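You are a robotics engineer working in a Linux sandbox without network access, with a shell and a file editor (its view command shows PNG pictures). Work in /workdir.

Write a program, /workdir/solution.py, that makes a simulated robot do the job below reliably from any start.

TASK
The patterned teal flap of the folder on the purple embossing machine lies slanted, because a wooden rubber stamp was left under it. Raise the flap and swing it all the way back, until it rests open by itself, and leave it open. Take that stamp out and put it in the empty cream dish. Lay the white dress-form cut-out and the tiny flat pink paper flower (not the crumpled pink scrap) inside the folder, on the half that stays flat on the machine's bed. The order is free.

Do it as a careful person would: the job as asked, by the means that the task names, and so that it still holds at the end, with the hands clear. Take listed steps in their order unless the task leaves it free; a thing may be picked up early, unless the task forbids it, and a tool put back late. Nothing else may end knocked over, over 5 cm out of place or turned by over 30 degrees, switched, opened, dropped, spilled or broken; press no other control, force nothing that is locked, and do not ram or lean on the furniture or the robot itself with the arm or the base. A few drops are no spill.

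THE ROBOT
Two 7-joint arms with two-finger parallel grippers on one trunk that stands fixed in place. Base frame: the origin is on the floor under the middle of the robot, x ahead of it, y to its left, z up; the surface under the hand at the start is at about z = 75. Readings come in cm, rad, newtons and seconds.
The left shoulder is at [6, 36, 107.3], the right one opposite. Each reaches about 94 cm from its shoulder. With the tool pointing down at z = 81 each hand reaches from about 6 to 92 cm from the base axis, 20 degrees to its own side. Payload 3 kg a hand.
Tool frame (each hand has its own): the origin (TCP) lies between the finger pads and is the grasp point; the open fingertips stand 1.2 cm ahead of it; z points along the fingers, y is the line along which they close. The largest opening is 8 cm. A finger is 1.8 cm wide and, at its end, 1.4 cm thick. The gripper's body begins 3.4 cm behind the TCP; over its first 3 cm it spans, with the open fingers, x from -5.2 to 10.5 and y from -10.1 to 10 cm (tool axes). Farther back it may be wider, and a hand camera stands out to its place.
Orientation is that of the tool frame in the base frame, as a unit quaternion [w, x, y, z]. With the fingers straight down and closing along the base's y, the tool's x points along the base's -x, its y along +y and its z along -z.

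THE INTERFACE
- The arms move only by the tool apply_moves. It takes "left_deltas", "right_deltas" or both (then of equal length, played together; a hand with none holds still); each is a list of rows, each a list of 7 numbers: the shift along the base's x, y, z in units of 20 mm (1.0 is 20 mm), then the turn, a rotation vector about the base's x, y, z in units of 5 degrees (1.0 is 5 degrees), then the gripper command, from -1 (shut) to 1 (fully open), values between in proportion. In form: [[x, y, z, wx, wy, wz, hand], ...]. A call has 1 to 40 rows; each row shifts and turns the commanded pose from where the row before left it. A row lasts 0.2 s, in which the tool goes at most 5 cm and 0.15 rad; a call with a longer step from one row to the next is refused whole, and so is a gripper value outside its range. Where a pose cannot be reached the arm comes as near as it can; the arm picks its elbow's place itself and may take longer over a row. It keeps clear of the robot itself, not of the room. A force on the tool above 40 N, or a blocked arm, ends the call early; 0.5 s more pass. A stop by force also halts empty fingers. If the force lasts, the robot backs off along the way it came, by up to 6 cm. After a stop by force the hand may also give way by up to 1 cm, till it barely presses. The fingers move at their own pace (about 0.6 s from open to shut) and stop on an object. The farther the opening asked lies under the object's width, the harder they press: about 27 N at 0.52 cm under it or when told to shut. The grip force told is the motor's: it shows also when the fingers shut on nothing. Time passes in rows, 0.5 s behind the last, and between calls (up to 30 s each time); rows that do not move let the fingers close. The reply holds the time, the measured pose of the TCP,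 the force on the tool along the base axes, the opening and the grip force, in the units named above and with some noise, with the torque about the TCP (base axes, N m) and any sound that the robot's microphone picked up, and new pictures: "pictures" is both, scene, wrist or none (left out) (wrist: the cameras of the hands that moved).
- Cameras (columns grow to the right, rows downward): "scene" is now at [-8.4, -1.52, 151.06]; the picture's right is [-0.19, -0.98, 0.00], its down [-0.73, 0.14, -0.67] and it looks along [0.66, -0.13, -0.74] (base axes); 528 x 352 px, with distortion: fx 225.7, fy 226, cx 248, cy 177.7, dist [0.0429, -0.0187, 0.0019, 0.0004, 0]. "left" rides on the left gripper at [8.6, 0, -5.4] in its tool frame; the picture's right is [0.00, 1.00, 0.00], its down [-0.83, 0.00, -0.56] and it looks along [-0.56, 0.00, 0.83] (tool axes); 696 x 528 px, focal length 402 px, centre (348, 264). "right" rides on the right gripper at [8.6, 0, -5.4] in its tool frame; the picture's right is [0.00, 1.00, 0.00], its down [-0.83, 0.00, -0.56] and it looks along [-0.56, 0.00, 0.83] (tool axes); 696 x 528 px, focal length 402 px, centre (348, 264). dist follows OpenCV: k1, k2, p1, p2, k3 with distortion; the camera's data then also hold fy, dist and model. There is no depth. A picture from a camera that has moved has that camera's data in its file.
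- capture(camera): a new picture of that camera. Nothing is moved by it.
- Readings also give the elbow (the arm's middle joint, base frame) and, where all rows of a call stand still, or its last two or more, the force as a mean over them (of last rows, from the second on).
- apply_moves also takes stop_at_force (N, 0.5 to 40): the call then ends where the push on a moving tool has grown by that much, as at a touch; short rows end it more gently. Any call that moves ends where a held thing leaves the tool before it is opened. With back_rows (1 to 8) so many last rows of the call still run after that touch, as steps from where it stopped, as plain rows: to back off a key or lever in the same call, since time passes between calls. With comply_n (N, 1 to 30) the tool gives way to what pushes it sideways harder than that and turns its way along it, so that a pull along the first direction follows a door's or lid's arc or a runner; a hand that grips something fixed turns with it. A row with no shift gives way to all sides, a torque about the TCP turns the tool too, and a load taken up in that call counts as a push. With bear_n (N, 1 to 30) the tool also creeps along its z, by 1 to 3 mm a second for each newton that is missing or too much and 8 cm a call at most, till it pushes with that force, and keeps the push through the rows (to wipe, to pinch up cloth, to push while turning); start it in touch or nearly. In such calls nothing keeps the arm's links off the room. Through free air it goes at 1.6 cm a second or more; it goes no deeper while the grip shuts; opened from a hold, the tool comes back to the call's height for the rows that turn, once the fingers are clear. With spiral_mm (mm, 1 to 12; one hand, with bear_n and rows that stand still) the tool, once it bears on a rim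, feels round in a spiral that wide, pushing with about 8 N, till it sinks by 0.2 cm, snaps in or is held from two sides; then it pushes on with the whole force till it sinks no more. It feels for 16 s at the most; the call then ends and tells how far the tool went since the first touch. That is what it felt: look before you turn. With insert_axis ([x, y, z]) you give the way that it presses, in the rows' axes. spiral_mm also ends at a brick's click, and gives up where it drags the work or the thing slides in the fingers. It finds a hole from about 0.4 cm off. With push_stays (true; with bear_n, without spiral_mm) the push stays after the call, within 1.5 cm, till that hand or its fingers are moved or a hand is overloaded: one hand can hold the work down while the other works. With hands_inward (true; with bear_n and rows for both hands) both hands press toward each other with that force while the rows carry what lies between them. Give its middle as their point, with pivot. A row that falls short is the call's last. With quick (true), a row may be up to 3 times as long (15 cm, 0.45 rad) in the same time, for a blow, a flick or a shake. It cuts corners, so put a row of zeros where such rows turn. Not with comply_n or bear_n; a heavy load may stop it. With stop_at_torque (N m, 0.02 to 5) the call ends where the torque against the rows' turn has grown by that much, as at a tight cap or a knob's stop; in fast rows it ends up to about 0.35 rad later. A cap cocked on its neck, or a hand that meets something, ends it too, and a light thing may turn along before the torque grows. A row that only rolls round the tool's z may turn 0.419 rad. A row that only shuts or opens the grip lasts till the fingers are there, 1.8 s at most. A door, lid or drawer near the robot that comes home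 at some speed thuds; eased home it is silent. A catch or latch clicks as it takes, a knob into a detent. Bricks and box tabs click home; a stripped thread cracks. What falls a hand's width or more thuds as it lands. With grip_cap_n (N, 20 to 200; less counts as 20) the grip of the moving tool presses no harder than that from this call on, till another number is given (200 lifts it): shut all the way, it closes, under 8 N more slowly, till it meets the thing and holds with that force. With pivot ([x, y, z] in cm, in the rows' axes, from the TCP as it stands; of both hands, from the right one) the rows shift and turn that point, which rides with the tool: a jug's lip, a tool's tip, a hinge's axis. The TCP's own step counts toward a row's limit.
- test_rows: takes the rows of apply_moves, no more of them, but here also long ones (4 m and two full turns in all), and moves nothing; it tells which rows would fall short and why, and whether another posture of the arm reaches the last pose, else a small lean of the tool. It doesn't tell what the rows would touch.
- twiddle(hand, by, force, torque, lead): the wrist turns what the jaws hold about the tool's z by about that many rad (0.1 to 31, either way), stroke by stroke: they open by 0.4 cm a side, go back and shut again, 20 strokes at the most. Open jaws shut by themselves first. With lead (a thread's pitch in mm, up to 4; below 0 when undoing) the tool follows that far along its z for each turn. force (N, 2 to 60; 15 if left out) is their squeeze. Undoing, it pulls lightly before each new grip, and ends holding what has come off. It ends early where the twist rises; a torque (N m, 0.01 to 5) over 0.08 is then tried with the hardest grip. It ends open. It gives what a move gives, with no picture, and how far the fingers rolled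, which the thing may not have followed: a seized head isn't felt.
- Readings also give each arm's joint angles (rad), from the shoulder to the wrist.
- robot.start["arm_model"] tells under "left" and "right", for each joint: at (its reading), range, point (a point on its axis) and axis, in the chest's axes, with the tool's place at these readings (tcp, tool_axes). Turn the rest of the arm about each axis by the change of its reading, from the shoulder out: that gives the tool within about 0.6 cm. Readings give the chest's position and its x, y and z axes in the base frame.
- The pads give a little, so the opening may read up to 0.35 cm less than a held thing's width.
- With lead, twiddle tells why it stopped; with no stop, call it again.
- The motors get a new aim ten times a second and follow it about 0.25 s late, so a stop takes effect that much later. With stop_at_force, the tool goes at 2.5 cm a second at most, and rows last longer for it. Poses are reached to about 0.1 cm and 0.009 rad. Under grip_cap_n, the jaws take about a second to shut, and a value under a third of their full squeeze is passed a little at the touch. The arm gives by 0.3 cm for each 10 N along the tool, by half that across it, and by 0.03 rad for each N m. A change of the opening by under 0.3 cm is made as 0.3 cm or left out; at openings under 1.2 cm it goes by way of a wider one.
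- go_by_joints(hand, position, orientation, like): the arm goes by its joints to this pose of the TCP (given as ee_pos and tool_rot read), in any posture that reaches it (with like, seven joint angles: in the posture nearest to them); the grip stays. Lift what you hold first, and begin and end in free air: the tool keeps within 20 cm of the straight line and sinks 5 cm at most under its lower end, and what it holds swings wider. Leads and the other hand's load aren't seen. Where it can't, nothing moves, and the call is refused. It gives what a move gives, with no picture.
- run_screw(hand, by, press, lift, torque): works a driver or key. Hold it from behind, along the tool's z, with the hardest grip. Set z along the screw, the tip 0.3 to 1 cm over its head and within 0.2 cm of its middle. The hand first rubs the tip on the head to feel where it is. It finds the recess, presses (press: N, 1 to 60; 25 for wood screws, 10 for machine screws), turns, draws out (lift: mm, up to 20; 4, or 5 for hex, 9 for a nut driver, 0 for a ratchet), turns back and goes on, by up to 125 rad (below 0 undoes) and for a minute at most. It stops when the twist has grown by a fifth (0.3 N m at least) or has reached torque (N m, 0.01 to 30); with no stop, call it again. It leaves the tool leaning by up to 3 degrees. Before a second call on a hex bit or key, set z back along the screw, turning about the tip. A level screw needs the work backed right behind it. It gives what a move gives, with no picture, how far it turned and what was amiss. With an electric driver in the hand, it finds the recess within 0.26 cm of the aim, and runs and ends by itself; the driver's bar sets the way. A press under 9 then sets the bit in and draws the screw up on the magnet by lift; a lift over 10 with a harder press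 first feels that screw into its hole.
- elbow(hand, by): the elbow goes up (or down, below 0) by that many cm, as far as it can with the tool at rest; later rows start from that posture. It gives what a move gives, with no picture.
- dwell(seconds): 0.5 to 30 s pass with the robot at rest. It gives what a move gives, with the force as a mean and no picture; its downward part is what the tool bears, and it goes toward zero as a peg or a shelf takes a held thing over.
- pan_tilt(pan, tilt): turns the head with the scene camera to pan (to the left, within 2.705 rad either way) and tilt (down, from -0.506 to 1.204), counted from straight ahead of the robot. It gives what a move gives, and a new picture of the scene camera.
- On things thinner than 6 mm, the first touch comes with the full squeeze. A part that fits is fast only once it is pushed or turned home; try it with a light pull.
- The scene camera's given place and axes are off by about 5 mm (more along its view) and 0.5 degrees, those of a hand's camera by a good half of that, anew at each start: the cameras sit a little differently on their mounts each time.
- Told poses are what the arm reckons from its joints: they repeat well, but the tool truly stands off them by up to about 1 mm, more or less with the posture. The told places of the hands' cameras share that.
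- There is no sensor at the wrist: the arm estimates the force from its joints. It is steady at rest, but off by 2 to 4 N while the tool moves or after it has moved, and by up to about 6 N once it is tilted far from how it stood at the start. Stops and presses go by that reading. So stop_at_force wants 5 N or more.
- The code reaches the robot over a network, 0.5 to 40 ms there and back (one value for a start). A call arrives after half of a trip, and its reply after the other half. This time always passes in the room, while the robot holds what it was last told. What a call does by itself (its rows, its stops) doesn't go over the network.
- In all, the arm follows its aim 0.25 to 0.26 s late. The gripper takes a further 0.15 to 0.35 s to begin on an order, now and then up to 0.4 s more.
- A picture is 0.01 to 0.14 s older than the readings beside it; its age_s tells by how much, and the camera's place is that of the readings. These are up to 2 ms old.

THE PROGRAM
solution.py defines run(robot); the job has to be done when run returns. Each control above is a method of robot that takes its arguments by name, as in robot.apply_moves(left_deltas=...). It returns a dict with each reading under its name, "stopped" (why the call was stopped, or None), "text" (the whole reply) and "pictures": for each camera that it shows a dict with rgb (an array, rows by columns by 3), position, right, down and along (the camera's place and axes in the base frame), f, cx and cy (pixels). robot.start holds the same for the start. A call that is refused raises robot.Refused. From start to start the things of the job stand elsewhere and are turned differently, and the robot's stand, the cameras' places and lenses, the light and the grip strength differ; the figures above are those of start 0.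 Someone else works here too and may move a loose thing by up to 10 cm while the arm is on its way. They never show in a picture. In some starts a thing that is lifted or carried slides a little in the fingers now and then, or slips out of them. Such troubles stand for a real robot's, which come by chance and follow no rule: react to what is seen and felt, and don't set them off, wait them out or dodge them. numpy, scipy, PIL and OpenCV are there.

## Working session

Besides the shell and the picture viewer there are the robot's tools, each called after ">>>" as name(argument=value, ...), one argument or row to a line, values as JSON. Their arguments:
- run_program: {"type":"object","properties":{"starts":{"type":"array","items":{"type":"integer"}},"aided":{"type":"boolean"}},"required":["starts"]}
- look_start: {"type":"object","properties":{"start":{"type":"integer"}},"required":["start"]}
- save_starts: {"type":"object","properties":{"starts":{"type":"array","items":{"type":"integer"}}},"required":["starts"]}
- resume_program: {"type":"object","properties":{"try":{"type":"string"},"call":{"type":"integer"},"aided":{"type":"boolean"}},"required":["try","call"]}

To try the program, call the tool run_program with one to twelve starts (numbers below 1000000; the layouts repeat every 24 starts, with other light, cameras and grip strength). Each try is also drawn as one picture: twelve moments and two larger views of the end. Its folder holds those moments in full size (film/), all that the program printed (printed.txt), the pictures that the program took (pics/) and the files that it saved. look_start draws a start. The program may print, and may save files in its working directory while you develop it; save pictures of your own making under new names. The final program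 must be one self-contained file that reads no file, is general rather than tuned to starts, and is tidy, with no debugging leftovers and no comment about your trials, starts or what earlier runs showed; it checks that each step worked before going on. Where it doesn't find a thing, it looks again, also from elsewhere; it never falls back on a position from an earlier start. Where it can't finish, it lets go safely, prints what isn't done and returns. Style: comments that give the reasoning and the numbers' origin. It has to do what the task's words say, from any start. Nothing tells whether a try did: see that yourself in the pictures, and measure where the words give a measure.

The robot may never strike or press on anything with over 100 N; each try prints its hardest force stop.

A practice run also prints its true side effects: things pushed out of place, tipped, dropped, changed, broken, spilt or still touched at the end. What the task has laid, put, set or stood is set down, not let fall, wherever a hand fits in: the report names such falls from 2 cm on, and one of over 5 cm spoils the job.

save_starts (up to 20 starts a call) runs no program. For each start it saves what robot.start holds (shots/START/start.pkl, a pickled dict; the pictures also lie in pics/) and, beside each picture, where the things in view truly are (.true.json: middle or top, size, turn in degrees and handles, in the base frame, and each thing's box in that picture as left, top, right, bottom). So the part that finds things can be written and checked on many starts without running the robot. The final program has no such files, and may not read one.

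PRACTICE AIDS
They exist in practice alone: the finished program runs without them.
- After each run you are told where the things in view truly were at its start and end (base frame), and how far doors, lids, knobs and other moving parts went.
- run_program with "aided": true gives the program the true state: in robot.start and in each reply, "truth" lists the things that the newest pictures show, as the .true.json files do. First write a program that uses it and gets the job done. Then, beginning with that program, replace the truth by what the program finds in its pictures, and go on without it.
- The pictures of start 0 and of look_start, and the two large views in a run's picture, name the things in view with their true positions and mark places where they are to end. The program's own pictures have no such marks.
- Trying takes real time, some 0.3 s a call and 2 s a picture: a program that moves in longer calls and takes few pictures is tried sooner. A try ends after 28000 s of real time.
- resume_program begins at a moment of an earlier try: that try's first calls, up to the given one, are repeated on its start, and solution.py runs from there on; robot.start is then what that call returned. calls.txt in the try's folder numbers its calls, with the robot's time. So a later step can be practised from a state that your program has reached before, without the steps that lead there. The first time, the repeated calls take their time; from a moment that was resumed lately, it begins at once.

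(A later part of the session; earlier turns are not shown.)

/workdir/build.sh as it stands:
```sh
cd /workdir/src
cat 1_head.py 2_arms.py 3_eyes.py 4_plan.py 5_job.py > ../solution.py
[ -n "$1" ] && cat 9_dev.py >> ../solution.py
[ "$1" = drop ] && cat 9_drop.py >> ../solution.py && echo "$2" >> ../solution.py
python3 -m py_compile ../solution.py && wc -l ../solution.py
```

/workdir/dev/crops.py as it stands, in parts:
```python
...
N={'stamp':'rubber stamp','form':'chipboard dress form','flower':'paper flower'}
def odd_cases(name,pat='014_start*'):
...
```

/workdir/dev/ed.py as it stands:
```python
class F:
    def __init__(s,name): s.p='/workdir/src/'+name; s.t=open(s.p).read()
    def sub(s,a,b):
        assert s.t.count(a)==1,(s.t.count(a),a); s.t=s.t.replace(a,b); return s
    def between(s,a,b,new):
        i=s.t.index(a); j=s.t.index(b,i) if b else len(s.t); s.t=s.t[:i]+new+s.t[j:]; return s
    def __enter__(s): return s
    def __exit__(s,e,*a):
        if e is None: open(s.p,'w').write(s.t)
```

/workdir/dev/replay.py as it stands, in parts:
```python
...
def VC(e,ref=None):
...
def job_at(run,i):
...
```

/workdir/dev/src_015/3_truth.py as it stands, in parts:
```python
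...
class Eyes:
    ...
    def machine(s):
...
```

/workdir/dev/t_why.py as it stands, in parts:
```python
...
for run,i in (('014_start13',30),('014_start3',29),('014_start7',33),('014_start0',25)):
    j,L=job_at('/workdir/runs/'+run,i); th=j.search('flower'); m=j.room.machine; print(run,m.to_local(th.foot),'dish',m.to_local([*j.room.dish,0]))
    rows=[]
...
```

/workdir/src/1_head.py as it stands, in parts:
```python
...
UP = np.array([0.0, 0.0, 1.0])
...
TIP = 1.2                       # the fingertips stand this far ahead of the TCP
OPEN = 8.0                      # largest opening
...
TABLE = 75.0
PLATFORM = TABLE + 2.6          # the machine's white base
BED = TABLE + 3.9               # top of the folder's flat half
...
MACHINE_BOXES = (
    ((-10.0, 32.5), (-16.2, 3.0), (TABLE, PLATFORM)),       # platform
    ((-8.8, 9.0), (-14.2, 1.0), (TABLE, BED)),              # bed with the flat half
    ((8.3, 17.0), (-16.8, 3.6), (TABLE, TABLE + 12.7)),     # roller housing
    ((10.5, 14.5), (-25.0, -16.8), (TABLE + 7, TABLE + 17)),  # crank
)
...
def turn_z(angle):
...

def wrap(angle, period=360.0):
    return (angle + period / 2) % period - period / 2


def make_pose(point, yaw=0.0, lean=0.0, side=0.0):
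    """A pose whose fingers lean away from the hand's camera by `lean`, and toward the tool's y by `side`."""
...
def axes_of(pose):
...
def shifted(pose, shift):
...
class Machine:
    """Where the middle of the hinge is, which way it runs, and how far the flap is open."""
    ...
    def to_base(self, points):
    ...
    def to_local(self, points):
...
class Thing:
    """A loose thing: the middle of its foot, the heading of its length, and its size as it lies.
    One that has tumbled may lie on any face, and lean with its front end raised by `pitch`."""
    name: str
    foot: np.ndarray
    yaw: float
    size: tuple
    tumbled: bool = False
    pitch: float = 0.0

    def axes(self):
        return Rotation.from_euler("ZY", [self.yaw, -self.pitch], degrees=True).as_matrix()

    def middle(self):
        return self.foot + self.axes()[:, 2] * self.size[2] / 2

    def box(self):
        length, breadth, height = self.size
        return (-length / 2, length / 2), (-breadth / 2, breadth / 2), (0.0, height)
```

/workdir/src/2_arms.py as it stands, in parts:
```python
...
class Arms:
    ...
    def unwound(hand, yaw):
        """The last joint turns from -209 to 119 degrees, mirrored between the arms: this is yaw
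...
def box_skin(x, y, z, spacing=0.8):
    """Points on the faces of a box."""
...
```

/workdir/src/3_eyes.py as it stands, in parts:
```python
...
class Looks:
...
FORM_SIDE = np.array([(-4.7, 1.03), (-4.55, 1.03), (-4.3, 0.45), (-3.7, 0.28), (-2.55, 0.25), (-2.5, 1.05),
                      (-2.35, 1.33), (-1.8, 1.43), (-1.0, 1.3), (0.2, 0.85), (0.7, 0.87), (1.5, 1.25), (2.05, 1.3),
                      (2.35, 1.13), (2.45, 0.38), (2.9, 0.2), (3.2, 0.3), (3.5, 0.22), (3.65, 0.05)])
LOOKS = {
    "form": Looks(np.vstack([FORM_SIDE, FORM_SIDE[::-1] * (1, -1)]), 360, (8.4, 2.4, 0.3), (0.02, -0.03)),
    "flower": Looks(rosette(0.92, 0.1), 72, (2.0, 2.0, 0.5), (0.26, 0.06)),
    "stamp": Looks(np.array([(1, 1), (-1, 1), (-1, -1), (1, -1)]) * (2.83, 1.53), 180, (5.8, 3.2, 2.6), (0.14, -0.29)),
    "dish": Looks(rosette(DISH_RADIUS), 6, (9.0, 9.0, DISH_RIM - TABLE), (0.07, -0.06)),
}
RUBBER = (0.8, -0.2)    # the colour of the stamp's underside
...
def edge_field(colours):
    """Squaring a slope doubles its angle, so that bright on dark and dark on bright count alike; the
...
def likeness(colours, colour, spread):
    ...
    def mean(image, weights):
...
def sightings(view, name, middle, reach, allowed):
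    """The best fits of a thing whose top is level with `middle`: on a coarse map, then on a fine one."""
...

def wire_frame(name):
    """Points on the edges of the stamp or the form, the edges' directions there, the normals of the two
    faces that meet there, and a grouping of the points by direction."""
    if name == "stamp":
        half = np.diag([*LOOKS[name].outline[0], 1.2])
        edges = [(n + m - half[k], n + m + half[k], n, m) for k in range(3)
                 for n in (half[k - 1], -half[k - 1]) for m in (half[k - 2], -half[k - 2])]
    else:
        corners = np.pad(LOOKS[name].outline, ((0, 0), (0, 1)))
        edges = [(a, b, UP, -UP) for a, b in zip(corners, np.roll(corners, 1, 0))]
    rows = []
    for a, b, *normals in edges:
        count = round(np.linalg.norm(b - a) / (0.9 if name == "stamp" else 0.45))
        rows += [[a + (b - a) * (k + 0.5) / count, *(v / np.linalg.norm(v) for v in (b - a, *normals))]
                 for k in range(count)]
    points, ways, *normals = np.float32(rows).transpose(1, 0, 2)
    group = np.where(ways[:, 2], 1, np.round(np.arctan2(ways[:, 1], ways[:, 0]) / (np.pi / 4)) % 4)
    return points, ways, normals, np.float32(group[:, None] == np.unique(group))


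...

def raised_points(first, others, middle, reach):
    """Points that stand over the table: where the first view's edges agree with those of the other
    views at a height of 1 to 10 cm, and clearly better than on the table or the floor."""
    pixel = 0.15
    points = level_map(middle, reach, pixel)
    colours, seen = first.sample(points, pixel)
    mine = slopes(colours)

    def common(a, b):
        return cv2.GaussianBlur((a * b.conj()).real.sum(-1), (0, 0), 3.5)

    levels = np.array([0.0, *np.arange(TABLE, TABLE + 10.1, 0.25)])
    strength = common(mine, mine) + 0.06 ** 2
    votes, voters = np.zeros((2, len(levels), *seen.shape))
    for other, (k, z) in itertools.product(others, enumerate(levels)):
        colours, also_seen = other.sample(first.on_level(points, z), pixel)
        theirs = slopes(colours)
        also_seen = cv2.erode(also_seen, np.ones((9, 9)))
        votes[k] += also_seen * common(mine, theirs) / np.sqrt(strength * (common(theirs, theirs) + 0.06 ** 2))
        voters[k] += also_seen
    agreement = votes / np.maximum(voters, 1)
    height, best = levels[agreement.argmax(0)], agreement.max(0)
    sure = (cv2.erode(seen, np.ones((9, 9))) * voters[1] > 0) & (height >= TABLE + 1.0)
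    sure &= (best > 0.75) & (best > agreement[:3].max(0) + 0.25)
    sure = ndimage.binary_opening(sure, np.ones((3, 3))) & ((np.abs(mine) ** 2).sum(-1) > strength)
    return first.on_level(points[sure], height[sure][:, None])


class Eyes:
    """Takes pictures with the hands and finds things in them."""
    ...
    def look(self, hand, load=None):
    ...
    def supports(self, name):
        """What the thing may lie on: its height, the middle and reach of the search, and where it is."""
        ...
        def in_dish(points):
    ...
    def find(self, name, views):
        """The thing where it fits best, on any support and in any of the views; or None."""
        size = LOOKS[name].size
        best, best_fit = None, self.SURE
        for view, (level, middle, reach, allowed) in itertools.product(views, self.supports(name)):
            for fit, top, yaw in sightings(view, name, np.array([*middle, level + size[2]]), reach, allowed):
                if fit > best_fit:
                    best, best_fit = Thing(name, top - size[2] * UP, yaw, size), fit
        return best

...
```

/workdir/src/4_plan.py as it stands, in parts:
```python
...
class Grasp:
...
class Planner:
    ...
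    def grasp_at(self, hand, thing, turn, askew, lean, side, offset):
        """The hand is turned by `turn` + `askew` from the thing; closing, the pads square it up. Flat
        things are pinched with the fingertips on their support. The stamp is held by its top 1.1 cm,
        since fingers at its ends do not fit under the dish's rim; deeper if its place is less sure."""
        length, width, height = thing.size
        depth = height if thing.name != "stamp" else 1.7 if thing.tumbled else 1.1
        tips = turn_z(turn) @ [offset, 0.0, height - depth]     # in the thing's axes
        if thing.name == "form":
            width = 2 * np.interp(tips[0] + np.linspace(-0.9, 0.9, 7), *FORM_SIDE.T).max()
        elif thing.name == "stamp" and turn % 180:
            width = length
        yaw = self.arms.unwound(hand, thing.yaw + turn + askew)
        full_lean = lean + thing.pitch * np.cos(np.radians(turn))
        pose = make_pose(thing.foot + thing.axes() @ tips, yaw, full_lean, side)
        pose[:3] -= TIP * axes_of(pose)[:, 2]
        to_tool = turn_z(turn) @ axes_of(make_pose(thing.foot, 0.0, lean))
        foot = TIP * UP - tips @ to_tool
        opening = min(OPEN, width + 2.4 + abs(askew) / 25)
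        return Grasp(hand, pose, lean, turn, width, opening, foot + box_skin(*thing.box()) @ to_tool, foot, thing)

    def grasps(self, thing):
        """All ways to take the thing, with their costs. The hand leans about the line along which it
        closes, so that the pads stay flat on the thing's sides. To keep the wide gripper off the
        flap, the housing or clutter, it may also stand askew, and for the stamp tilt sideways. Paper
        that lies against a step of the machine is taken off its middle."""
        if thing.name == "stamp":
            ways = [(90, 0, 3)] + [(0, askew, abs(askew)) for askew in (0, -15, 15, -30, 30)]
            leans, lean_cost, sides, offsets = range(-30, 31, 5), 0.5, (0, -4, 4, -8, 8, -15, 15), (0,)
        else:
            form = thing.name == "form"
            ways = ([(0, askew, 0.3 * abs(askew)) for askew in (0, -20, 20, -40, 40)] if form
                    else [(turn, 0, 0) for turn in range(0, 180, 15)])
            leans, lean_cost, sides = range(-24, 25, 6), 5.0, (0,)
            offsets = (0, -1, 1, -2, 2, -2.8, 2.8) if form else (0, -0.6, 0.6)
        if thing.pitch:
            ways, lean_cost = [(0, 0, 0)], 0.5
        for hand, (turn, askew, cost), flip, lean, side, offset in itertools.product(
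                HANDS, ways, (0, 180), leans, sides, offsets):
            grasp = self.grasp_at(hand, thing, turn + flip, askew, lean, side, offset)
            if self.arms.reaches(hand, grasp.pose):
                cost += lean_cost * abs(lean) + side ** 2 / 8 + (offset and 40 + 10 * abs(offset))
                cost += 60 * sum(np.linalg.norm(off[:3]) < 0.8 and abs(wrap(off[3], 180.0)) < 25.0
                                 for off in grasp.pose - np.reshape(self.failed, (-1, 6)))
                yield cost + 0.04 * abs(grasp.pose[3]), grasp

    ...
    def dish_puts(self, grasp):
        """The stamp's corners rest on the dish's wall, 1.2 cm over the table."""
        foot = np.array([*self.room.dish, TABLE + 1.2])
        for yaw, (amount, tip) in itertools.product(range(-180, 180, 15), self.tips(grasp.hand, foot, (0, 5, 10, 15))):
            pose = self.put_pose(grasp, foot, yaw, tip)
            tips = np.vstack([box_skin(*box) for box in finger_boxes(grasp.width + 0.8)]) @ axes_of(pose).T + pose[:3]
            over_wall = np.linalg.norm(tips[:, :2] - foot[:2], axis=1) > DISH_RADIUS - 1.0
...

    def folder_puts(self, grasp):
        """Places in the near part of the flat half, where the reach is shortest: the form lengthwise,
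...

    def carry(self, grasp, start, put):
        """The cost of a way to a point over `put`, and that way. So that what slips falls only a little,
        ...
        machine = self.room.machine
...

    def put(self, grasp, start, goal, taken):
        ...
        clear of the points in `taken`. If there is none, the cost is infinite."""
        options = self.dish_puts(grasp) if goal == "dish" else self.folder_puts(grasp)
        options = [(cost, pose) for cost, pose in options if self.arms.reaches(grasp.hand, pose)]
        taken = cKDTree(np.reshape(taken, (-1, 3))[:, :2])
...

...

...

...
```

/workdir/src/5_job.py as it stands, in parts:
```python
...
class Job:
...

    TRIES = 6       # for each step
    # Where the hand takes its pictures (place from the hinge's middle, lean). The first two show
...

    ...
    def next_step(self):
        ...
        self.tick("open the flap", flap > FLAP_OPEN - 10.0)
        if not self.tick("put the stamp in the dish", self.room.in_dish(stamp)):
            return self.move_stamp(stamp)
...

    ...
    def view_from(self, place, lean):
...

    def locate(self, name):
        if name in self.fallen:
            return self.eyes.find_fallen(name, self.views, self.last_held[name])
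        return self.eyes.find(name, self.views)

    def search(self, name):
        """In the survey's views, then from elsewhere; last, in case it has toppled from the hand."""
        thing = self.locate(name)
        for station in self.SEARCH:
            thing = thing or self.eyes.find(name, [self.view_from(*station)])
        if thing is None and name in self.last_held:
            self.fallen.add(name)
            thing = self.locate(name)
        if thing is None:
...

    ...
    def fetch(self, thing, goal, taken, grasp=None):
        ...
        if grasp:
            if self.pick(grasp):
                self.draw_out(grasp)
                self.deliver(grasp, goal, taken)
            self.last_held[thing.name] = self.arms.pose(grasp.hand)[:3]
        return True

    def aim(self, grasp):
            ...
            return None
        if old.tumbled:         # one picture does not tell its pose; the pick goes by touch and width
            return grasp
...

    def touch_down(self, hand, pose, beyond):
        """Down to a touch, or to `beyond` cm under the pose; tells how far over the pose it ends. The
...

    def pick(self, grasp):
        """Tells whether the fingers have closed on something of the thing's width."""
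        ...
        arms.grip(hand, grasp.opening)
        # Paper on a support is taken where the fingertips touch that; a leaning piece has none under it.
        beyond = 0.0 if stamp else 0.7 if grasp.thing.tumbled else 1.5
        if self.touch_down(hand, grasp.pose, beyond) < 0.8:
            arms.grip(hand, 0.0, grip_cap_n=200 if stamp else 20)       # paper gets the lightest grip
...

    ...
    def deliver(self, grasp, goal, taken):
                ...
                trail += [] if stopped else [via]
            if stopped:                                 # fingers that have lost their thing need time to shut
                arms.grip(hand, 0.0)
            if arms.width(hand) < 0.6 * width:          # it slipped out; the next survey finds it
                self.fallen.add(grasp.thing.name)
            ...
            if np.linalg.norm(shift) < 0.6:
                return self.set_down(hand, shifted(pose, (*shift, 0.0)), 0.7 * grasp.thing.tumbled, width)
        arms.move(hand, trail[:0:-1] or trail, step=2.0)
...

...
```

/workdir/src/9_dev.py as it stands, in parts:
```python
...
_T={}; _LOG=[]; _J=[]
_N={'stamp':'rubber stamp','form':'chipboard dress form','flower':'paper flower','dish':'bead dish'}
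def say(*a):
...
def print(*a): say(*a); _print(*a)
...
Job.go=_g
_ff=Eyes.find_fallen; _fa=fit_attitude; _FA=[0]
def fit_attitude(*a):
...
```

View /workdir/dev/a.png

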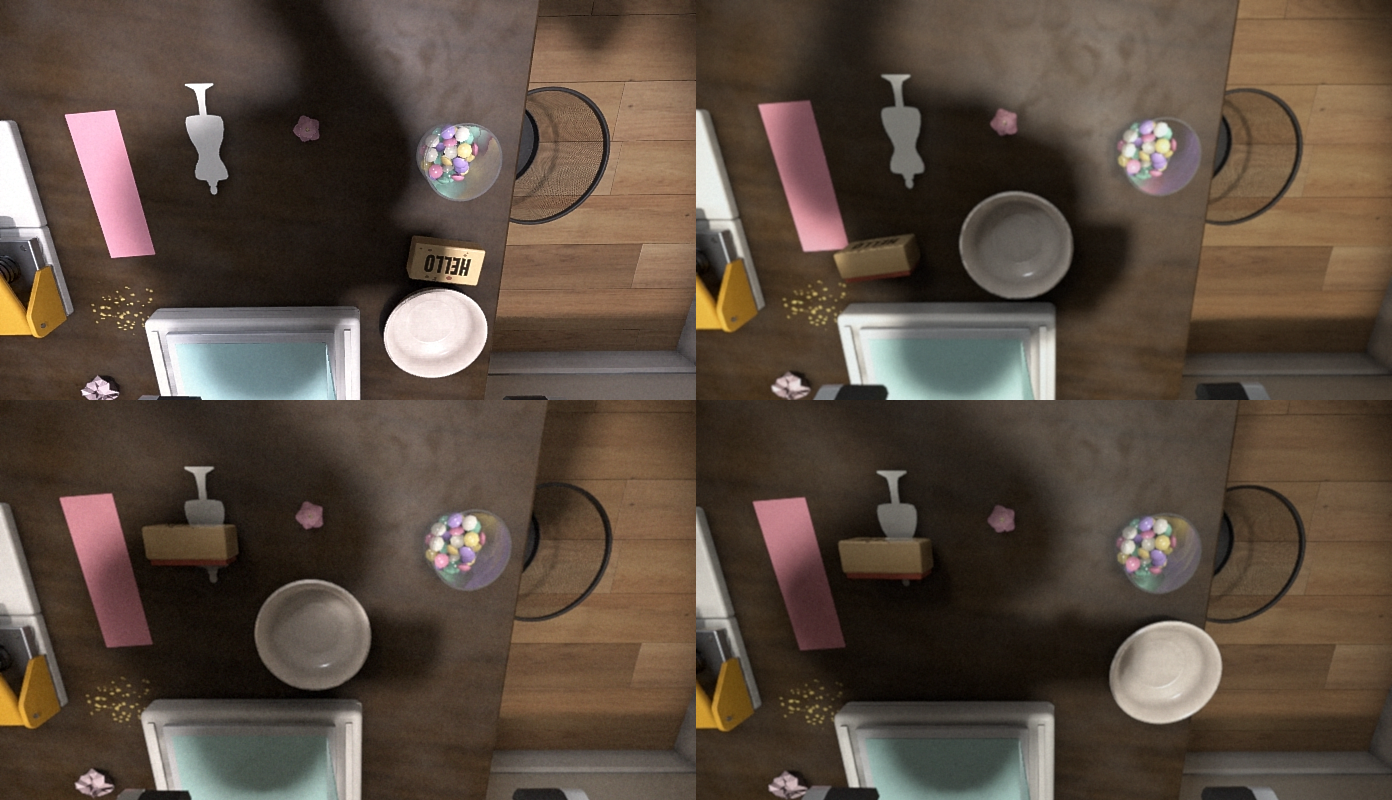

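```bash
cd /workdir; cat > /tmp/e3.py <<'EOF'
from ed import F
with F('1_head.py') as f:
    f.between('''    """A loose thing: the middle''','''    def axes(self):''','''    """A loose thing: the middle of its underside, the heading of its length, its size, and how well it
    fitted the pictures. One that has tumbled may lie with its front end raised by any `pitch`."""
    name: str
    foot: np.ndarray
    yaw: float
    size: tuple
    fit: float
    tumbled: bool = False
    pitch: float = 0.0

''')
with F('3_eyes.py') as f:
    f.between('def wire_frame(name):','def raised_points(first','''class WireFrame:
    """The stamp or the form as edges and coloured spots, to be fitted in any attitude."""

    def __init__(self, name):
        self.stamp = name == "stamp"
        self.colours = LOOKS[name].colour, RUBBER
        if self.stamp:      # a box: wood all round, but for its underside and a stripe along that
            half = np.diag([*LOOKS[name].outline[0], 1.25])
            edges = [(n + m - half[k], n + m + half[k], n, m) for k in range(3)
                     for n in (half[k - 1], -half[k - 1]) for m in (half[k - 2], -half[k - 2])]
            sides = [*half[:2], *-half[:2]]
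            spots = [(n + 0.2 * UP, n, 0) for n in sides] + [(n - 1.1 * UP, n, 1) for n in sides]
            spots += [(way * half[2] + (x, 0, 0), way * UP, way < 0) for way in (1, -1) for x in (-1.8, 1.8)]
        else:
            corners = np.pad(LOOKS[name].outline, ((0, 0), (0, 1)))
            edges = [(a, b, UP, -UP) for a, b in zip(corners, np.roll(corners, 1, 0))]
            spots = [((x, 0, 0), UP, 0) for x in (-1.8, 0.0, 1.8)]
        rows = []           # a point on an edge, the edge's direction, the normals of its two faces
        for a, b, *normals in edges:
            count = round(np.linalg.norm(b - a) / (0.9 if self.stamp else 0.45))
            rows += [[a + (b - a) * (k + 0.5) / count, *map(unit, (b - a, *normals))] for k in range(count)]
        self.points, self.ways, *self.normals = np.float32(rows).transpose(1, 0, 2)
        x, y, z = self.ways.T
        direction = np.where(z, 1, np.round(np.arctan2(y, x) / (np.pi / 4)) % 4)
        self.groups = np.float32(direction[:, None] == np.unique(direction))
        self.spots, self.spot_normals = np.float32([(spot, unit(normal)) for spot, normal, _ in spots]).transpose(1, 0, 2)
        self.spot_colours = np.eye(2)[[int(colour) for *_, colour in spots]]

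    def scores(self, axes, middles, views, fields, machine):
        """For many poses: how well the edges in sight are borne out, times how right the colours are."""
        bare = True
        if not self.stamp:      # the form is thin enough to slide under the bed's plate
            local = self.points @ np.float32(turn_z(machine.yaw).T @ axes).swapaxes(1, 2) + machine.to_local(middles)[:, None]
            low, high = np.array([*MACHINE_BOXES[1][:2], (PLATFORM - 0.1, BED - 0.5)]).T
            bare = ((local < low) | (local > high)).any(-1)
        support = count = colour = weight = 0.0
        for view, (edges, alike) in zip(views, fields):
            turned = np.float32(view.axes @ axes).swapaxes(1, 2)
            origin = np.float32((middles - view.position) @ view.axes.T)[:, None]
            eye = -(turned * origin).sum(-1) / np.linalg.norm(origin, axis=-1)

            def sample(image, points):
                ahead = points @ turned + origin
                flat = ahead[..., :2] / ahead[..., 2:]
                return cv2.remap(image, np.float32(flat * view.focal + view.centre), None, cv2.INTER_LINEAR), flat

            found, flat = sample(edges, self.points)
            way = self.ways @ turned
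            du, dv = np.moveaxis(way[..., :2] - flat * way[..., 2:], -1, 0)
            along = (found[..., 0] * (dv ** 2 - du ** 2) - found[..., 1] * 2 * du * dv) / (du ** 2 + dv ** 2 + 1e-9)
            shown = bare & (np.maximum(*(eye @ normals.T for normals in self.normals)) > (0.05 if self.stamp else 0.5))
            support, count = support + (shown * along) @ self.groups, count + (shown * found[..., 2]) @ self.groups
            facing = np.maximum(eye @ self.spot_normals.T, 0.0) * found[..., 2].mean(1)[:, None]
            colour = colour + (facing * (sample(alike, self.spots)[0] * self.spot_colours).sum(-1)).sum(1)
            weight = weight + facing.sum(1)
        # Edges of every direction have to be there, and a third of them has to be in sight.
        support = np.maximum(support, 0.0) / np.maximum(count, 0.35 * len(views) * self.groups.sum(0))
        return np.exp(np.log(support + 0.02).mean(1)) * np.sqrt(colour / np.maximum(weight, 0.1))

    def fit(self, views, place, machine):
        """Scores random poses within a bounce of the place, and improves the best by random steps, on
        ever sharper pictures. Returns the best score, and the thing's axes and middle."""
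        random = np.random.default_rng(0)
        bounce, tries, limits = (18.0, 200000, (180, 90, 180)) if self.stamp else (10.0, 80000, (180, 45, 0))
        middles = random.uniform((*place[:2] - bounce, TABLE + 0.3), (*place[:2] + bounce, BED + 2.0), (tries, 3))
        axes = Rotation.from_euler("ZYX", random.uniform(-1, 1, (tries, 3)) * limits, degrees=True).as_matrix()
        for blur, kept, rounds in ((0.5, 10000, 6), (0.3, 2000, 20), (0.15, 300, 60), (0.07, 40, 100)):     # blur in cm
            fields = []
            for view in views:
                edges = edge_field(view.colours) * view.free
                images = np.dstack([edges.real, edges.imag, *(likeness(view.colours, c, 0.18) for c in self.colours)])
                images = cv2.GaussianBlur(images, (0, 0), blur * view.focal / np.linalg.norm(middles.mean(0) - view.position))
                fields.append((np.dstack([images[..., :2], np.float32(view.free)]), images[..., 2:].copy()))
            scores = np.concatenate([self.scores(axes[k:k + 20000], middles[k:k + 20000], views, fields, machine)
                                     for k in range(0, len(axes), 20000)])
            best = np.argsort(-scores)[:kept]
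            scores, axes, middles = scores[best], axes[best], middles[best]
            for _ in range(rounds):
                shift, turn = blur * random.normal(size=(2, kept, 3)) * random.uniform(0.2, 1.2, (kept, 1))
                new = Rotation.from_rotvec(turn / 2.5).as_matrix() @ axes, middles + shift
                new_scores = self.scores(*new, views, fields, machine)
                better = new_scores > scores
                scores[better], axes[better], middles[better] = new_scores[better], new[0][better], new[1][better]
        return scores.max(), axes[scores.argmax()], middles[scores.argmax()]


''')
    f.between('''        best, best_fit = None, self.SURE
''',None,'''        things = [Thing(name, top - size[2] * UP, yaw, size, fit)
                  for view, (level, middle, reach, allowed) in itertools.product(views, self.supports(name))
                  for fit, top, yaw in sightings(view, name, np.array([*middle, level + size[2]]), reach, allowed)
                  if fit > self.SURE]
        return max(things, key=lambda thing: thing.fit, default=None)

    def find_fallen(self, name, views, place):
        """Like find, for a thing that fell at `place` and may lie any way up or lean on something.
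        The flower looks much the same however it lies."""
        usual = self.find(name, views)
        if name == "flower" or usual and usual.fit > 0.45:      # on their sides they fit by less than that
            return usual
        fit, axes, middle = WireFrame(name).fit(views, place, self.room.machine)
        if fit < self.SURE:
            return usual
        # Across the stamp is taken the more level of its length and breadth, for the pads to close along.
        across = 0 if name == "stamp" and abs(axes[2, 0]) < abs(axes[2, 1]) + 0.25 else 1
        yaw = np.degrees(np.arctan2(-axes[0, across], axes[1, across]))
        back, _, up = -axes[:, 2] @ turn_z(yaw) * (1, 1, -1)
        pitch = np.degrees(np.arctan2(back, up))
        if abs(wrap(pitch, 90.0)) < 12.0:       # the fit errs by up to 10 degrees
            pitch = 90.0 * round(pitch / 90.0)
        size = LOOKS[name].size
        thing = Thing(name, middle, yaw, (size[1 - across], size[across], size[2]), fit, True, pitch)
        thing.foot = 2 * middle - thing.middle()
        return usual if usual and not pitch and np.linalg.norm(usual.foot - thing.foot) < 0.8 else thing
''')
with F('1_head.py') as f:
    f.sub('''def wrap(angle''','''def unit(vector):
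    return vector / np.linalg.norm(vector)


def wrap(angle''')
EOF
PYTHONPATH=/workdir/dev python3 /tmp/e3.py; cat > dev/t_att.py <<'EOF'
from crops import *
def one(a):
    name,es=a; t=es[0]['known'][N[name]]; t0=time.process_time(); views=[VC(e) for e in es[:3]]; m=Machine(**es[0]['machine'])
    c=np.array(t['centre']); f,A,p=WireFrame(name).fit(views,c+([10,-5,0] if name=='stamp' else [4,2,0]),m); t1=time.process_time()
    f0,_,p0=WireFrame(name).fit(views,c+[0,-24 if name=='stamp' else 16,0],m)
    if name=='form': p=p-A[:,0]*.5
    return '%s %s %2d fit %.2f err %s tilt %3.0f/%3d top %s cpu %.0f rival %.2f'%(name,es[0]['run'][-12:],es[0]['i'],f,p-c,np.degrees(np.arccos(A[2,2])),t['tilt'],A[:,2],t1-t0,f0)
def cases(pat,names):
    out=[]
    for n in names:
        for es in odd_cases(n,pat):
            t=es[0]['known'][N[n]]
            ks=[k for k in range(len(es)-2) if all(e['tag']=='view_from' for e in es[k:k+3]) and es[k+2]['i']==es[k]['i']+2 and abs(es[k]['pose'][2]-101)<.5 and abs(es[k+2]['pose'][2]-99)<.5]
            if ks and t['centre'][2]<85: out.append((n,es[ks[0]:ks[0]+3]))
    return out
if __name__=='__main__':
    import multiprocessing as mp
    cv2.setNumThreads(1)
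    with mp.Pool(2) as p:
        for s in p.imap(one,cases(sys.argv[1],sys.argv[2:])): print(s,flush=True)
EOF
cd dev; timeout 570 python3 t_att.py '01[246]_start*' stamp form
```

```text
stamp 014_start0  7 fit 0.32 err [ 0.14 -0.15  0.03] tilt  89/ 90 top [-1.   -0.01  0.01] cpu 10 rival 0.21
stamp 014_start1  7 fit 0.35 err [ 0.08 -0.05 -0.04] tilt 102/101 top [ 0.89  0.41 -0.2 ] cpu 11 rival 0.21
stamp 014_start1 29 fit 0.39 err [ 0.28 -0.01 -0.54] tilt 176/180 top [ 0.02  0.07 -1.  ] cpu 10 rival 0.22
stamp 014_start13  7 fit 0.41 err [ 0.13 -0.03  0.06] tilt 177/180 top [-0.01 -0.05 -1.  ] cpu 10 rival 0.22
stamp 014_start22 15 fit 0.28 err [-0.06 -0.07  0.36] tilt  90/ 90 top [ 0.44 -0.9  -0.01] cpu 9 rival 0.26
stamp 014_start26  7 fit 0.34 err [ 0.15 -0.26 -0.44] tilt  49/ 55 top [-0.25 -0.71  0.65] cpu 9 rival 0.33
stamp 014_start3  7 fit 0.33 err [-0.05  0.01 -0.03] tilt  89/ 90 top [-0.95  0.32  0.02] cpu 9 rival 0.23
stamp 014_start7  7 fit 0.40 err [0.06 0.09 0.13] tilt 177/180 top [-0.04 -0.04 -1.  ] cpu 9 rival 0.27
stamp 014_start8  7 fit 0.40 err [ 0.13 -0.1   0.15] tilt 179/174 top [ 0.01  0.02 -1.  ] cpu 9 rival 0.22
stamp 016_start0  7 fit 0.34 err [ 0.15  0.04 -0.26] tilt  92/ 90 top [-0.98 -0.21 -0.03] cpu 9 rival 0.23
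stamp 016_start0 11 fit 0.36 err [ 0.05 -0.06 -0.02] tilt  51/ 51 top [-0.67  0.4   0.63] cpu 10 rival 0.23
stamp 016_start1  7 fit 0.27 err [0.18 0.11 0.44] tilt  99/ 90 top [-0.99  0.05 -0.16] cpu 10 rival 0.23
stamp 016_start1 25 fit 0.35 err [ 0.04  0.07 -0.22] tilt  89/ 90 top [-1.   -0.04  0.01] cpu 10 rival 0.23
stamp 016_start13  7 fit 0.37 err [0.1  0.04 0.1 ] tilt 177/180 top [-0.01 -0.05 -1.  ] cpu 10 rival 0.24
stamp 016_start13 11 fit 0.37 err [ 0.15 -0.19  0.13] tilt 169/174 top [-0.18 -0.05 -0.98] cpu 9 rival 0.24
stamp 016_start22  7 fit 0.29 err [ 29.21 -22.92  -1.03] tilt  57/ 90 top [-0.61  0.57  0.55] cpu 10 rival 0.24
stamp 016_start26  7 fit 0.35 err [ 0.02 -0.24 -0.01] tilt  88/ 90 top [-0.83 -0.55  0.03] cpu 10 rival 0.23
stamp 016_start26 11 fit 0.41 err [ 0.09 -0.13 -0.14] tilt  92/ 90 top [-0.69 -0.72 -0.03] cpu 9 rival 0.28
stamp 016_start7  7 fit 0.31 err [ 26.01 -20.51   2.  ] tilt  57/ 90 top [-0.61  0.58  0.54] cpu 9 rival 0.24
stamp 016_start7 29 fit 0.40 err [ 0.02 -0.32  0.17] tilt  88/ 88 top [-0.26  0.96  0.04] cpu 9 rival 0.29
stamp 016_start8  7 fit 0.31 err [-0.05 -0.13  0.31] tilt  82/ 90 top [-0.99 -0.09  0.13] cpu 9 rival 0.23
form 012_start34 23 fit 0.38 err [-0.14  0.01  0.04] tilt   8/  1 top [0.11 0.09 0.99] cpu 6 rival 0.25
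form 014_start0 20 fit 0.46 err [ 0.14 -0.08  0.12] tilt  21/ 22 top [-0.35 -0.01  0.94] cpu 6 rival 0.26
form 014_start1 29 fit 0.41 err [0.06 0.07 0.01] tilt  11/ 10 top [-0.2   0.02  0.98] cpu 6 rival 0.22
form 014_start13 20 fit 0.28 err [-0.03 -0.01  0.48] tilt  39/ 38 top [-0.63  0.    0.77] cpu 7 rival 0.23
form 014_start26 22 fit 0.37 err [ 0.14 -0.23 -0.28] tilt  24/ 29 top [-0.4   0.05  0.92] cpu 6 rival 0.25
form 014_start3 20 fit 0.41 err [-0.17 -0.01  0.12] tilt  35/ 31 top [-0.56  0.07  0.82] cpu 6 rival 0.27
form 014_start7 20 fit 0.34 err [ 0.01 -0.14  0.09] tilt  15/ 10 top [-0.26 -0.02  0.97] cpu 6 rival 0.29
form 016_start0 22 fit 0.43 err [ 0.45 -0.1  -0.58] tilt  25/ 31 top [-0.43  0.02  0.9 ] cpu 6 rival 0.27
form 016_start1 32 fit 0.41 err [ 0.19 -0.07 -0.44] tilt  23/ 31 top [-0.39 -0.03  0.92] cpu 6 rival 0.24
form 016_start13 18 fit 0.41 err [ 0.12 -0.07  0.15] tilt  31/ 31 top [-0.5  -0.12  0.86] cpu 6 rival 0.22
form 016_start26 18 fit 0.39 err [ 0.19 -0.22 -0.35] tilt  19/ 35 top [-0.33 -0.05  0.94] cpu 7 rival 0.24
form 016_start7 39 fit 0.36 err [ 0.32 -0.26 -0.48] tilt  21/ 35 top [-0.36 -0.05  0.93] cpu 7 rival 0.30
```

```bash
cd /workdir; cat > /tmp/e4.py <<'EOF'
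from ed import F
with F('3_eyes.py') as f:
    f.between('    def fit(self, views, place, machine):','        axes = Rotation.from_euler("ZYX"','''    def fit(self, views, place, reach, machine):
        """Scores random poses round the place, and improves the best by random steps, on ever sharper
        pictures. Returns the best score (0.27 to 0.5 for the true thing), and its axes and middle."""
        random = np.random.default_rng(0)
        tries, limits = int(20000 + 550 * reach ** 2), (180, 90, 180) if self.stamp else (180, 45, 0)
        middles = random.uniform((*place[:2] - reach, TABLE + 0.3), (*place[:2] + reach, BED + 3.0), (tries, 3))
''')
    f.between('    def find_fallen(','''        # Across the stamp''','''    def find_tumbled(self, name, views, place, reach):
        """The stamp or the form within `reach` of a place, lying any way up or leaning on something; or None."""
        fit, axes, middle = WireFrame(name).fit(views, place, reach, self.room.machine)
        if fit < 0.24:
            return None
''')
    f.between('''        thing.foot = 2 * middle - thing.middle()''',None,'''        return replace(thing, foot=2 * middle - thing.middle())

''')
with F('4_plan.py') as f:
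    f.between('''        length, width, height = thing.size''','''    def grasps(''','''        length, width, height = thing.size
        depth = height if thing.name != "stamp" else 1.7 if thing.tumbled else 1.1
        axes = thing.axes()
        top = 0.5 / max(abs(axes[2, 0]) / length, abs(axes[2, 2]) / height)     # over its middle
        tips = turn_z(turn) @ [offset, 0.0, height / 2] + (top - depth) * axes[2]       # in the thing's axes
        if thing.name == "form":
            width = 2 * np.interp(tips[0] + np.linspace(-0.9, 0.9, 7), *FORM_SIDE.T).max()
        elif thing.name == "stamp" and turn % 180:
            width = length
        pose = make_pose(thing.foot + axes @ tips, self.arms.unwound(hand, thing.yaw + turn + askew), lean, side)
        pose[:3] -= TIP * axes_of(pose)[:, 2]
        lean = wrap(lean - thing.pitch * np.cos(np.radians(turn)))
        to_tool = turn_z(turn) @ axes_of(make_pose(thing.foot, 0.0, lean))
        foot = TIP * UP - tips @ to_tool
        opening = min(OPEN, width + 2.4 + abs(askew) / 25)
        return Grasp(hand, pose, lean, turn, width, opening, foot + box_skin(*thing.box()) @ to_tool, foot, thing)

''')
    f.sub('''            ways, lean_cost = [(0, 0, 0)], 0.5
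''','''            ways, leans, lean_cost = [(0, 0, 0)], range(-35, 36, 5), 1.0
''')
    f.sub("cost += lean_cost * abs(lean) + side","cost += lean_cost * abs(grasp.lean) + side")
    f.sub('''    def carry(self''','''    def rolling_puts(self, grasp):
        """A toppled stamp is turned toward its rubber side by as much as the hand can lean out over the
        bed's near edge. Turned by 65 degrees it has passed its edge, and settles on its next face."""
        machine = self.room.machine
        for most, turn in itertools.product((65, 55, 45, 35), range(-180, 180, 15)):
            lean = np.clip(grasp.lean, -most, most)
            rest = abs(grasp.lean - lean)
            if rest <= max(25.0, abs(grasp.thing.pitch) - 65.0):
                pose = make_pose((0.0, 0.0, 0.0), self.arms.unwound(grasp.hand, machine.yaw + turn), lean)
                load = grasp.load @ axes_of(pose).T
                yield 2 * rest, shifted(pose, machine.to_base([-3.0, -8.6, BED]) - [*load.mean(0)[:2], load[:, 2].min()])

    def carry(self''')
    f.sub('''        options = self.dish_puts(grasp) if goal == "dish" else self.folder_puts(grasp)
        options = [(cost, pose) for cost, pose in options if''','''        toppled = grasp.thing.name == "stamp" and grasp.thing.pitch
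        puts = self.dish_puts if goal == "dish" else self.rolling_puts if toppled else self.folder_puts
        options = [(cost, pose) for cost, pose in puts(grasp) if''')
    f.sub('''        foot = np.array([*self.room.dish, TABLE + 1.2])
''','''        if abs(grasp.lean) > 45.0:
            return
        foot = np.array([*self.room.dish, TABLE + 1.2])
''')
with F('5_job.py') as f:
    f.sub("TRIES = 6 ","TRIES = 8 ")
    f.sub('''self.room.in_dish(stamp)):''','''self.room.in_dish(stamp) and abs(stamp.pitch) < 25.0):''')
    f.between('    def locate(self, name):','    def search(self','''    def locate(self, name):
        """A thing that has fallen may have bounced, and may lie any way up; the flower looks much the same then."""
        usual = self.eyes.find(name, self.views)
        if name not in self.fallen or name == "flower" or usual and usual.fit > 0.45:     # toppled, they fit by less
            return usual
        tumbled = self.eyes.find_tumbled(name, self.views, self.last_held[name], 18.0 if name == "stamp" else 10.0)
        if usual and tumbled:
            apart = np.linalg.norm(usual.middle() - tumbled.middle())
            if apart < 0.8 and not tumbled.pitch or apart > 4.0 and usual.fit > tumbled.fit:
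                return usual
        return tumbled or usual

''')
    f.between('''        if old.tumbled:         #''','''    def touch_down''','''        view = self.eyes.look(grasp.hand)
        if old.tumbled:         # its height is not known either, which takes several views
            new = self.eyes.find_tumbled(old.name, [*self.views, view], old.middle(), 1.5)
        else:
            new = self.eyes.find(old.name, [view])
        if new is None:
            return None
        shift = new.middle() - old.middle()
        turn = 0.0 if old.name == "flower" or old.tumbled else wrap(new.yaw - old.yaw, 180.0)
        if np.linalg.norm(shift) > (1.2 if old.tumbled else 0.8) or abs(turn) > 8.0:
            return None
        return replace(grasp, pose=grasp.pose + np.array([*shift, turn, 0.0, 0.0]))

''')
    f.sub('''        # Paper on a support is taken where the fingertips touch that; a leaning piece has none under it.
        beyond = 0.0 if stamp else 0.7 if grasp.thing.tumbled else 1.5
''','''        # Paper is taken where the fingertips touch its support. A leaning piece has none under it, and
        # is kept at the tips too: higher up, a thin edge may stay caught in a pad.
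        beyond = 0.0 if stamp else 0.3 if grasp.thing.tumbled else 1.5
''')
    f.sub('''            if stopped:
                break
            if goal == "folder":''','''            if stopped or np.linalg.norm((arms.pose(hand) - path[-1])[:3]) > 1.0:
                break
            if goal == "folder":''')
    f.sub("0.7 * grasp.thing.tumbled, width)","0.5 * grasp.thing.tumbled, width)")
t=open('/workdir/src/9_dev.py').read()
t=t[:t.index('_ff=Eyes.find_fallen')]+'''_ff=Eyes.find_tumbled
def _ff2(self,name,views,place,reach):
    th=_ff(self,name,views,place,reach); t=_T.get(_N[name])
    say('  tumbled',name,len(views),th and ('fit %.2f'%th.fit,round(th.pitch),round(th.yaw),th.size[:2],t and th.middle()-t['centre']-(th.axes()[:,0]*.5 if name=='form' else 0)),t and (self.room.machine.to_local(t['centre']),t['yaw'],t['tilt'])); return th
Eyes.find_tumbled=_ff2
'''
open('/workdir/src/9_dev.py','w').write(t)
EOF
PYTHONPATH=/workdir/dev python3 /tmp/e4.py; cat > dev/t_fallen.py <<'EOF'
from t_att import *
def one(a):
    name,es=a; t=es[0]['known'][N[name]]; t0=time.process_time()
    try: j,L=job_at(es[0]['run'] if es[0]['run'].startswith('/') else '/workdir/runs/'+es[0]['run'],es[0]['i'])
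    except AttributeError: return '%s %s %d NO DISH'%(name,es[0]['run'][-12:],es[0]['i'])
    j.fallen.add(name); j.last_held[name]=np.array(t['centre'])+[5,0,0]; j.SEARCH=()
    m=j.room.machine
    try: th=j.search(name)
    except GiveUp as e: return '%s %s %d %s'%(name,es[0]['run'][-12:],es[0]['i'],e)
    t1=time.process_time()
    for goal in ('dish','folder')[name!='stamp':]:
        g=j.plan.fetch(th,goal,())
        if g: break
    put=g and j.plan.put(g,g.pose,goal,())
    return '%s %s %d at %s tilt %d| p %.0f y %.0f %s | %s %s cpu %.0f'%(name,es[0]['run'][-12:],es[0]['i'],m.to_local(t['centre']).round(),t['tilt'],th.pitch,th.yaw,th.size[:2],goal,g and (g.hand,g.pose[2:].round(),round(g.lean),put[1][2:].round(),round(put[0])),time.process_time()-t1)
if __name__=='__main__':
    import multiprocessing as mp
    cv2.setNumThreads(1)
    with mp.Pool(2) as p:
        for s in p.imap(one,cases(sys.argv[1],sys.argv[2:])): print(s.replace('array',''),flush=True)
EOF
cd dev; timeout 570 python3 t_fallen.py '01[246]_start*' stamp
```

```text
stamp 014_start0 7 at [-19.  13.  77.] tilt 90| p 90 y 1 (3.2, 5.8) | folder ('right', ([ 77., 181.,  -8., -30.]), 60, ([ 82.,  30.,  18., -30.]), 80) cpu 7
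stamp 014_start1 7 at [-20.  -8.  77.] tilt 101| p 0 y 29 (3.2, 5.8) | dish ('right', ([78., 29.,  0.,  0.]), 0, ([79.,  0.,  0.,  0.]), 9) cpu 19
stamp 014_start1 29 at [-18.  -7.  76.] tilt 180| p 180 y 25 (3.2, 5.8) | folder ('right', ([ 77., 205.,  11., -33.]), 145, ([81., 90., 45., -0.]), 264) cpu 15
stamp 014_start13 7 at [-16.  -9.  76.] tilt 180| p 180 y 0 (3.2, 5.8) | folder ('left', ([  77., -180.,    0.,  -35.]), 145, ([ 82.,  30.,  18., -30.]), 248) cpu 6
stamp 014_start22 15 at [-16. -10.  78.] tilt 90| p -90 y -69 (5.8, 3.2) | folder ('right', ([ 80., -69.,  33.,  13.]), 55, ([ 82.,  30.,  23., -39.]), 45) cpu 5
stamp 014_start26 7 at [-15.   5.  78.] tilt 55| p 49 y 73 (5.8, 3.2) | folder None cpu 2
stamp 014_start3 7 at [-15.   8.  78.] tilt 90| p 90 y -19 (5.8, 3.2) | folder ('right', ([ 80., 161., -11., -33.]), 55, ([ 82.,  30.,  23., -39.]), 49) cpu 8
stamp 014_start7 7 at [-16. -10.  76.] tilt 180| p 180 y -1 (3.2, 5.8) | folder ('right', ([ 77., 179.,  -1., -35.]), 145, ([ 82.,  30.,  17., -30.]), 252) cpu 7
stamp 014_start8 7 at [-22.  -7.  77.] tilt 174| p 180 y 17 (3.2, 5.8) | folder ('left', ([  77., -163.,   10.,  -33.]), 145, ([ 82.,  30.,  18., -30.]), 244) cpu 8
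stamp 016_start0 7 at [-19.  11.  77.] tilt 90| p 27 y 17 (3.2, 5.8) | dish ('left', ([ 79.,  17.,   7., -24.]), -2, ([ 79., -30.,   1.,   2.]), 20) cpu 14
stamp 016_start0 11 at [-9. 10. 78.] tilt 51| p 49 y -33 (3.2, 5.8) | dish ('left', ([ 79., -33., -14., -21.]), -24, ([ 80.,  60., -21.,  12.]), 31) cpu 19
stamp 016_start1 7 at [-22.  -9.  77.] tilt 90| p 90 y -11 (3.2, 5.8) | folder ('right', ([ 78., 169.,  -7., -34.]), 55, ([ 82.,  30.,  18., -30.]), 58) cpu 8
stamp 016_start1 25 at [-13.  12.  78.] tilt 90| p -90 y -176 (3.2, 5.8) | folder ('right', ([ 78., 184.,   2., -35.]), 55, ([ 82.,  30.,  18., -30.]), 75) cpu 13
stamp 016_start13 7 at [-16.  -9.  76.] tilt 180| p 180 y 0 (3.2, 5.8) | folder ('left', ([  77., -180.,    0.,  -35.]), 145, ([ 82.,  30.,  18., -30.]), 248) cpu 6
stamp 016_start13 11 at [-11.  11.  78.] tilt 174| p -180 y 139 (3.2, 5.8) | folder ('left', ([ 78., -41., -19., -23.]), -150, ([  82., -150.,   23.,  -39.]), 257) cpu 10
stamp 016_start22 7 at [-23. -10.  77.] tilt 90| p 90 y 5 (3.2, 5.8) | folder ('left', ([  78., -175.,    3.,  -35.]), 55, ([ 82.,  30.,  17., -30.]), 58) cpu 6
stamp 016_start26 7 at [-15.   4.  78.] tilt 90| p -90 y -147 (5.8, 3.2) | folder ('left', ([ 80.,  33.,  19., -29.]), -55, ([  82., -150.,   22.,  -39.]), 39) cpu 10
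stamp 016_start26 11 at [-13.  11.  79.] tilt 90| p 90 y 46 (5.8, 3.2) | folder ('left', ([ 81.,  46.,   4., -25.]), -70, ([  82., -165.,   14.,  -53.]), 55) cpu 12
stamp 016_start7 7 at [-23.  -9.  77.] tilt 90| p -90 y 178 (3.2, 5.8) | folder ('right', ([ 77., 178.,  -1., -35.]), 55, ([ 82.,  30.,  17., -30.]), 62) cpu 7
stamp 016_start7 29 at [-6. 10. 78.] tilt 88| p -90 y 107 (3.2, 5.8) | folder ('right', ([ 79., 107., -29., -24.]), 55, ([ 82.,  30.,  17., -30.]), 86) cpu 4
stamp 016_start8 7 at [-14. -12.  77.] tilt 90| p -16 y -177 (3.2, 5.8) | dish ('right', ([ 77.,   3.,   1., -15.]), -1, ([79.,  0.,  0.,  1.]), 7) cpu 2
```

```bash
cd /workdir; cat > /tmp/e5.py <<'EOF'
from ed import F
with F('5_job.py') as f:
    f.sub('''        if usual and tumbled:
''','''        if tumbled:     # two pictures from closer by, in front of the flap, settle its height and attitude
            a, b, _ = self.room.machine.to_local(tumbled.middle())
            close = [self.view_from((min(a, -15.0), b + side, 87.0), 0.0) for side in (-5.0, 5.0)]
            tumbled = self.eyes.find_tumbled(name, self.views + close, tumbled.middle(), 1.5)
        if usual and tumbled:
''')
    f.between('''        view = self.eyes.look(grasp.hand)
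''','''    def touch_down''','''        if old.tumbled:         # it has just been seen from close by
            return grasp
        new = self.eyes.find(old.name, [self.eyes.look(grasp.hand)])
        if new is None:
            return None
        turn = 0.0 if old.name == "flower" else wrap(new.yaw - old.yaw, 180.0)
        if np.linalg.norm(new.foot - old.foot) > 0.8 or abs(turn) > 8.0:
            return None
        return replace(grasp, pose=grasp.pose + np.array([*(new.foot - old.foot), turn, 0.0, 0.0]))

''')
    f.sub('''            if self.pick(grasp):
                self.draw_out''','''            if self.pick(grasp):
                if not thing.tumbled:
                    self.fallen.discard(thing.name)
                self.draw_out''')
with F('3_eyes.py') as f:
    f.sub("int(20000 + 550 * reach ** 2)","int(40000 + 500 * reach ** 2)")
EOF
PYTHONPATH=/workdir/dev python3 /tmp/e5.py; bash build.sh drop "COLLECT=False; DROPS=dict(stamp=1,form=1,flower=0)"
```

```text
1422 ../solution.py
```

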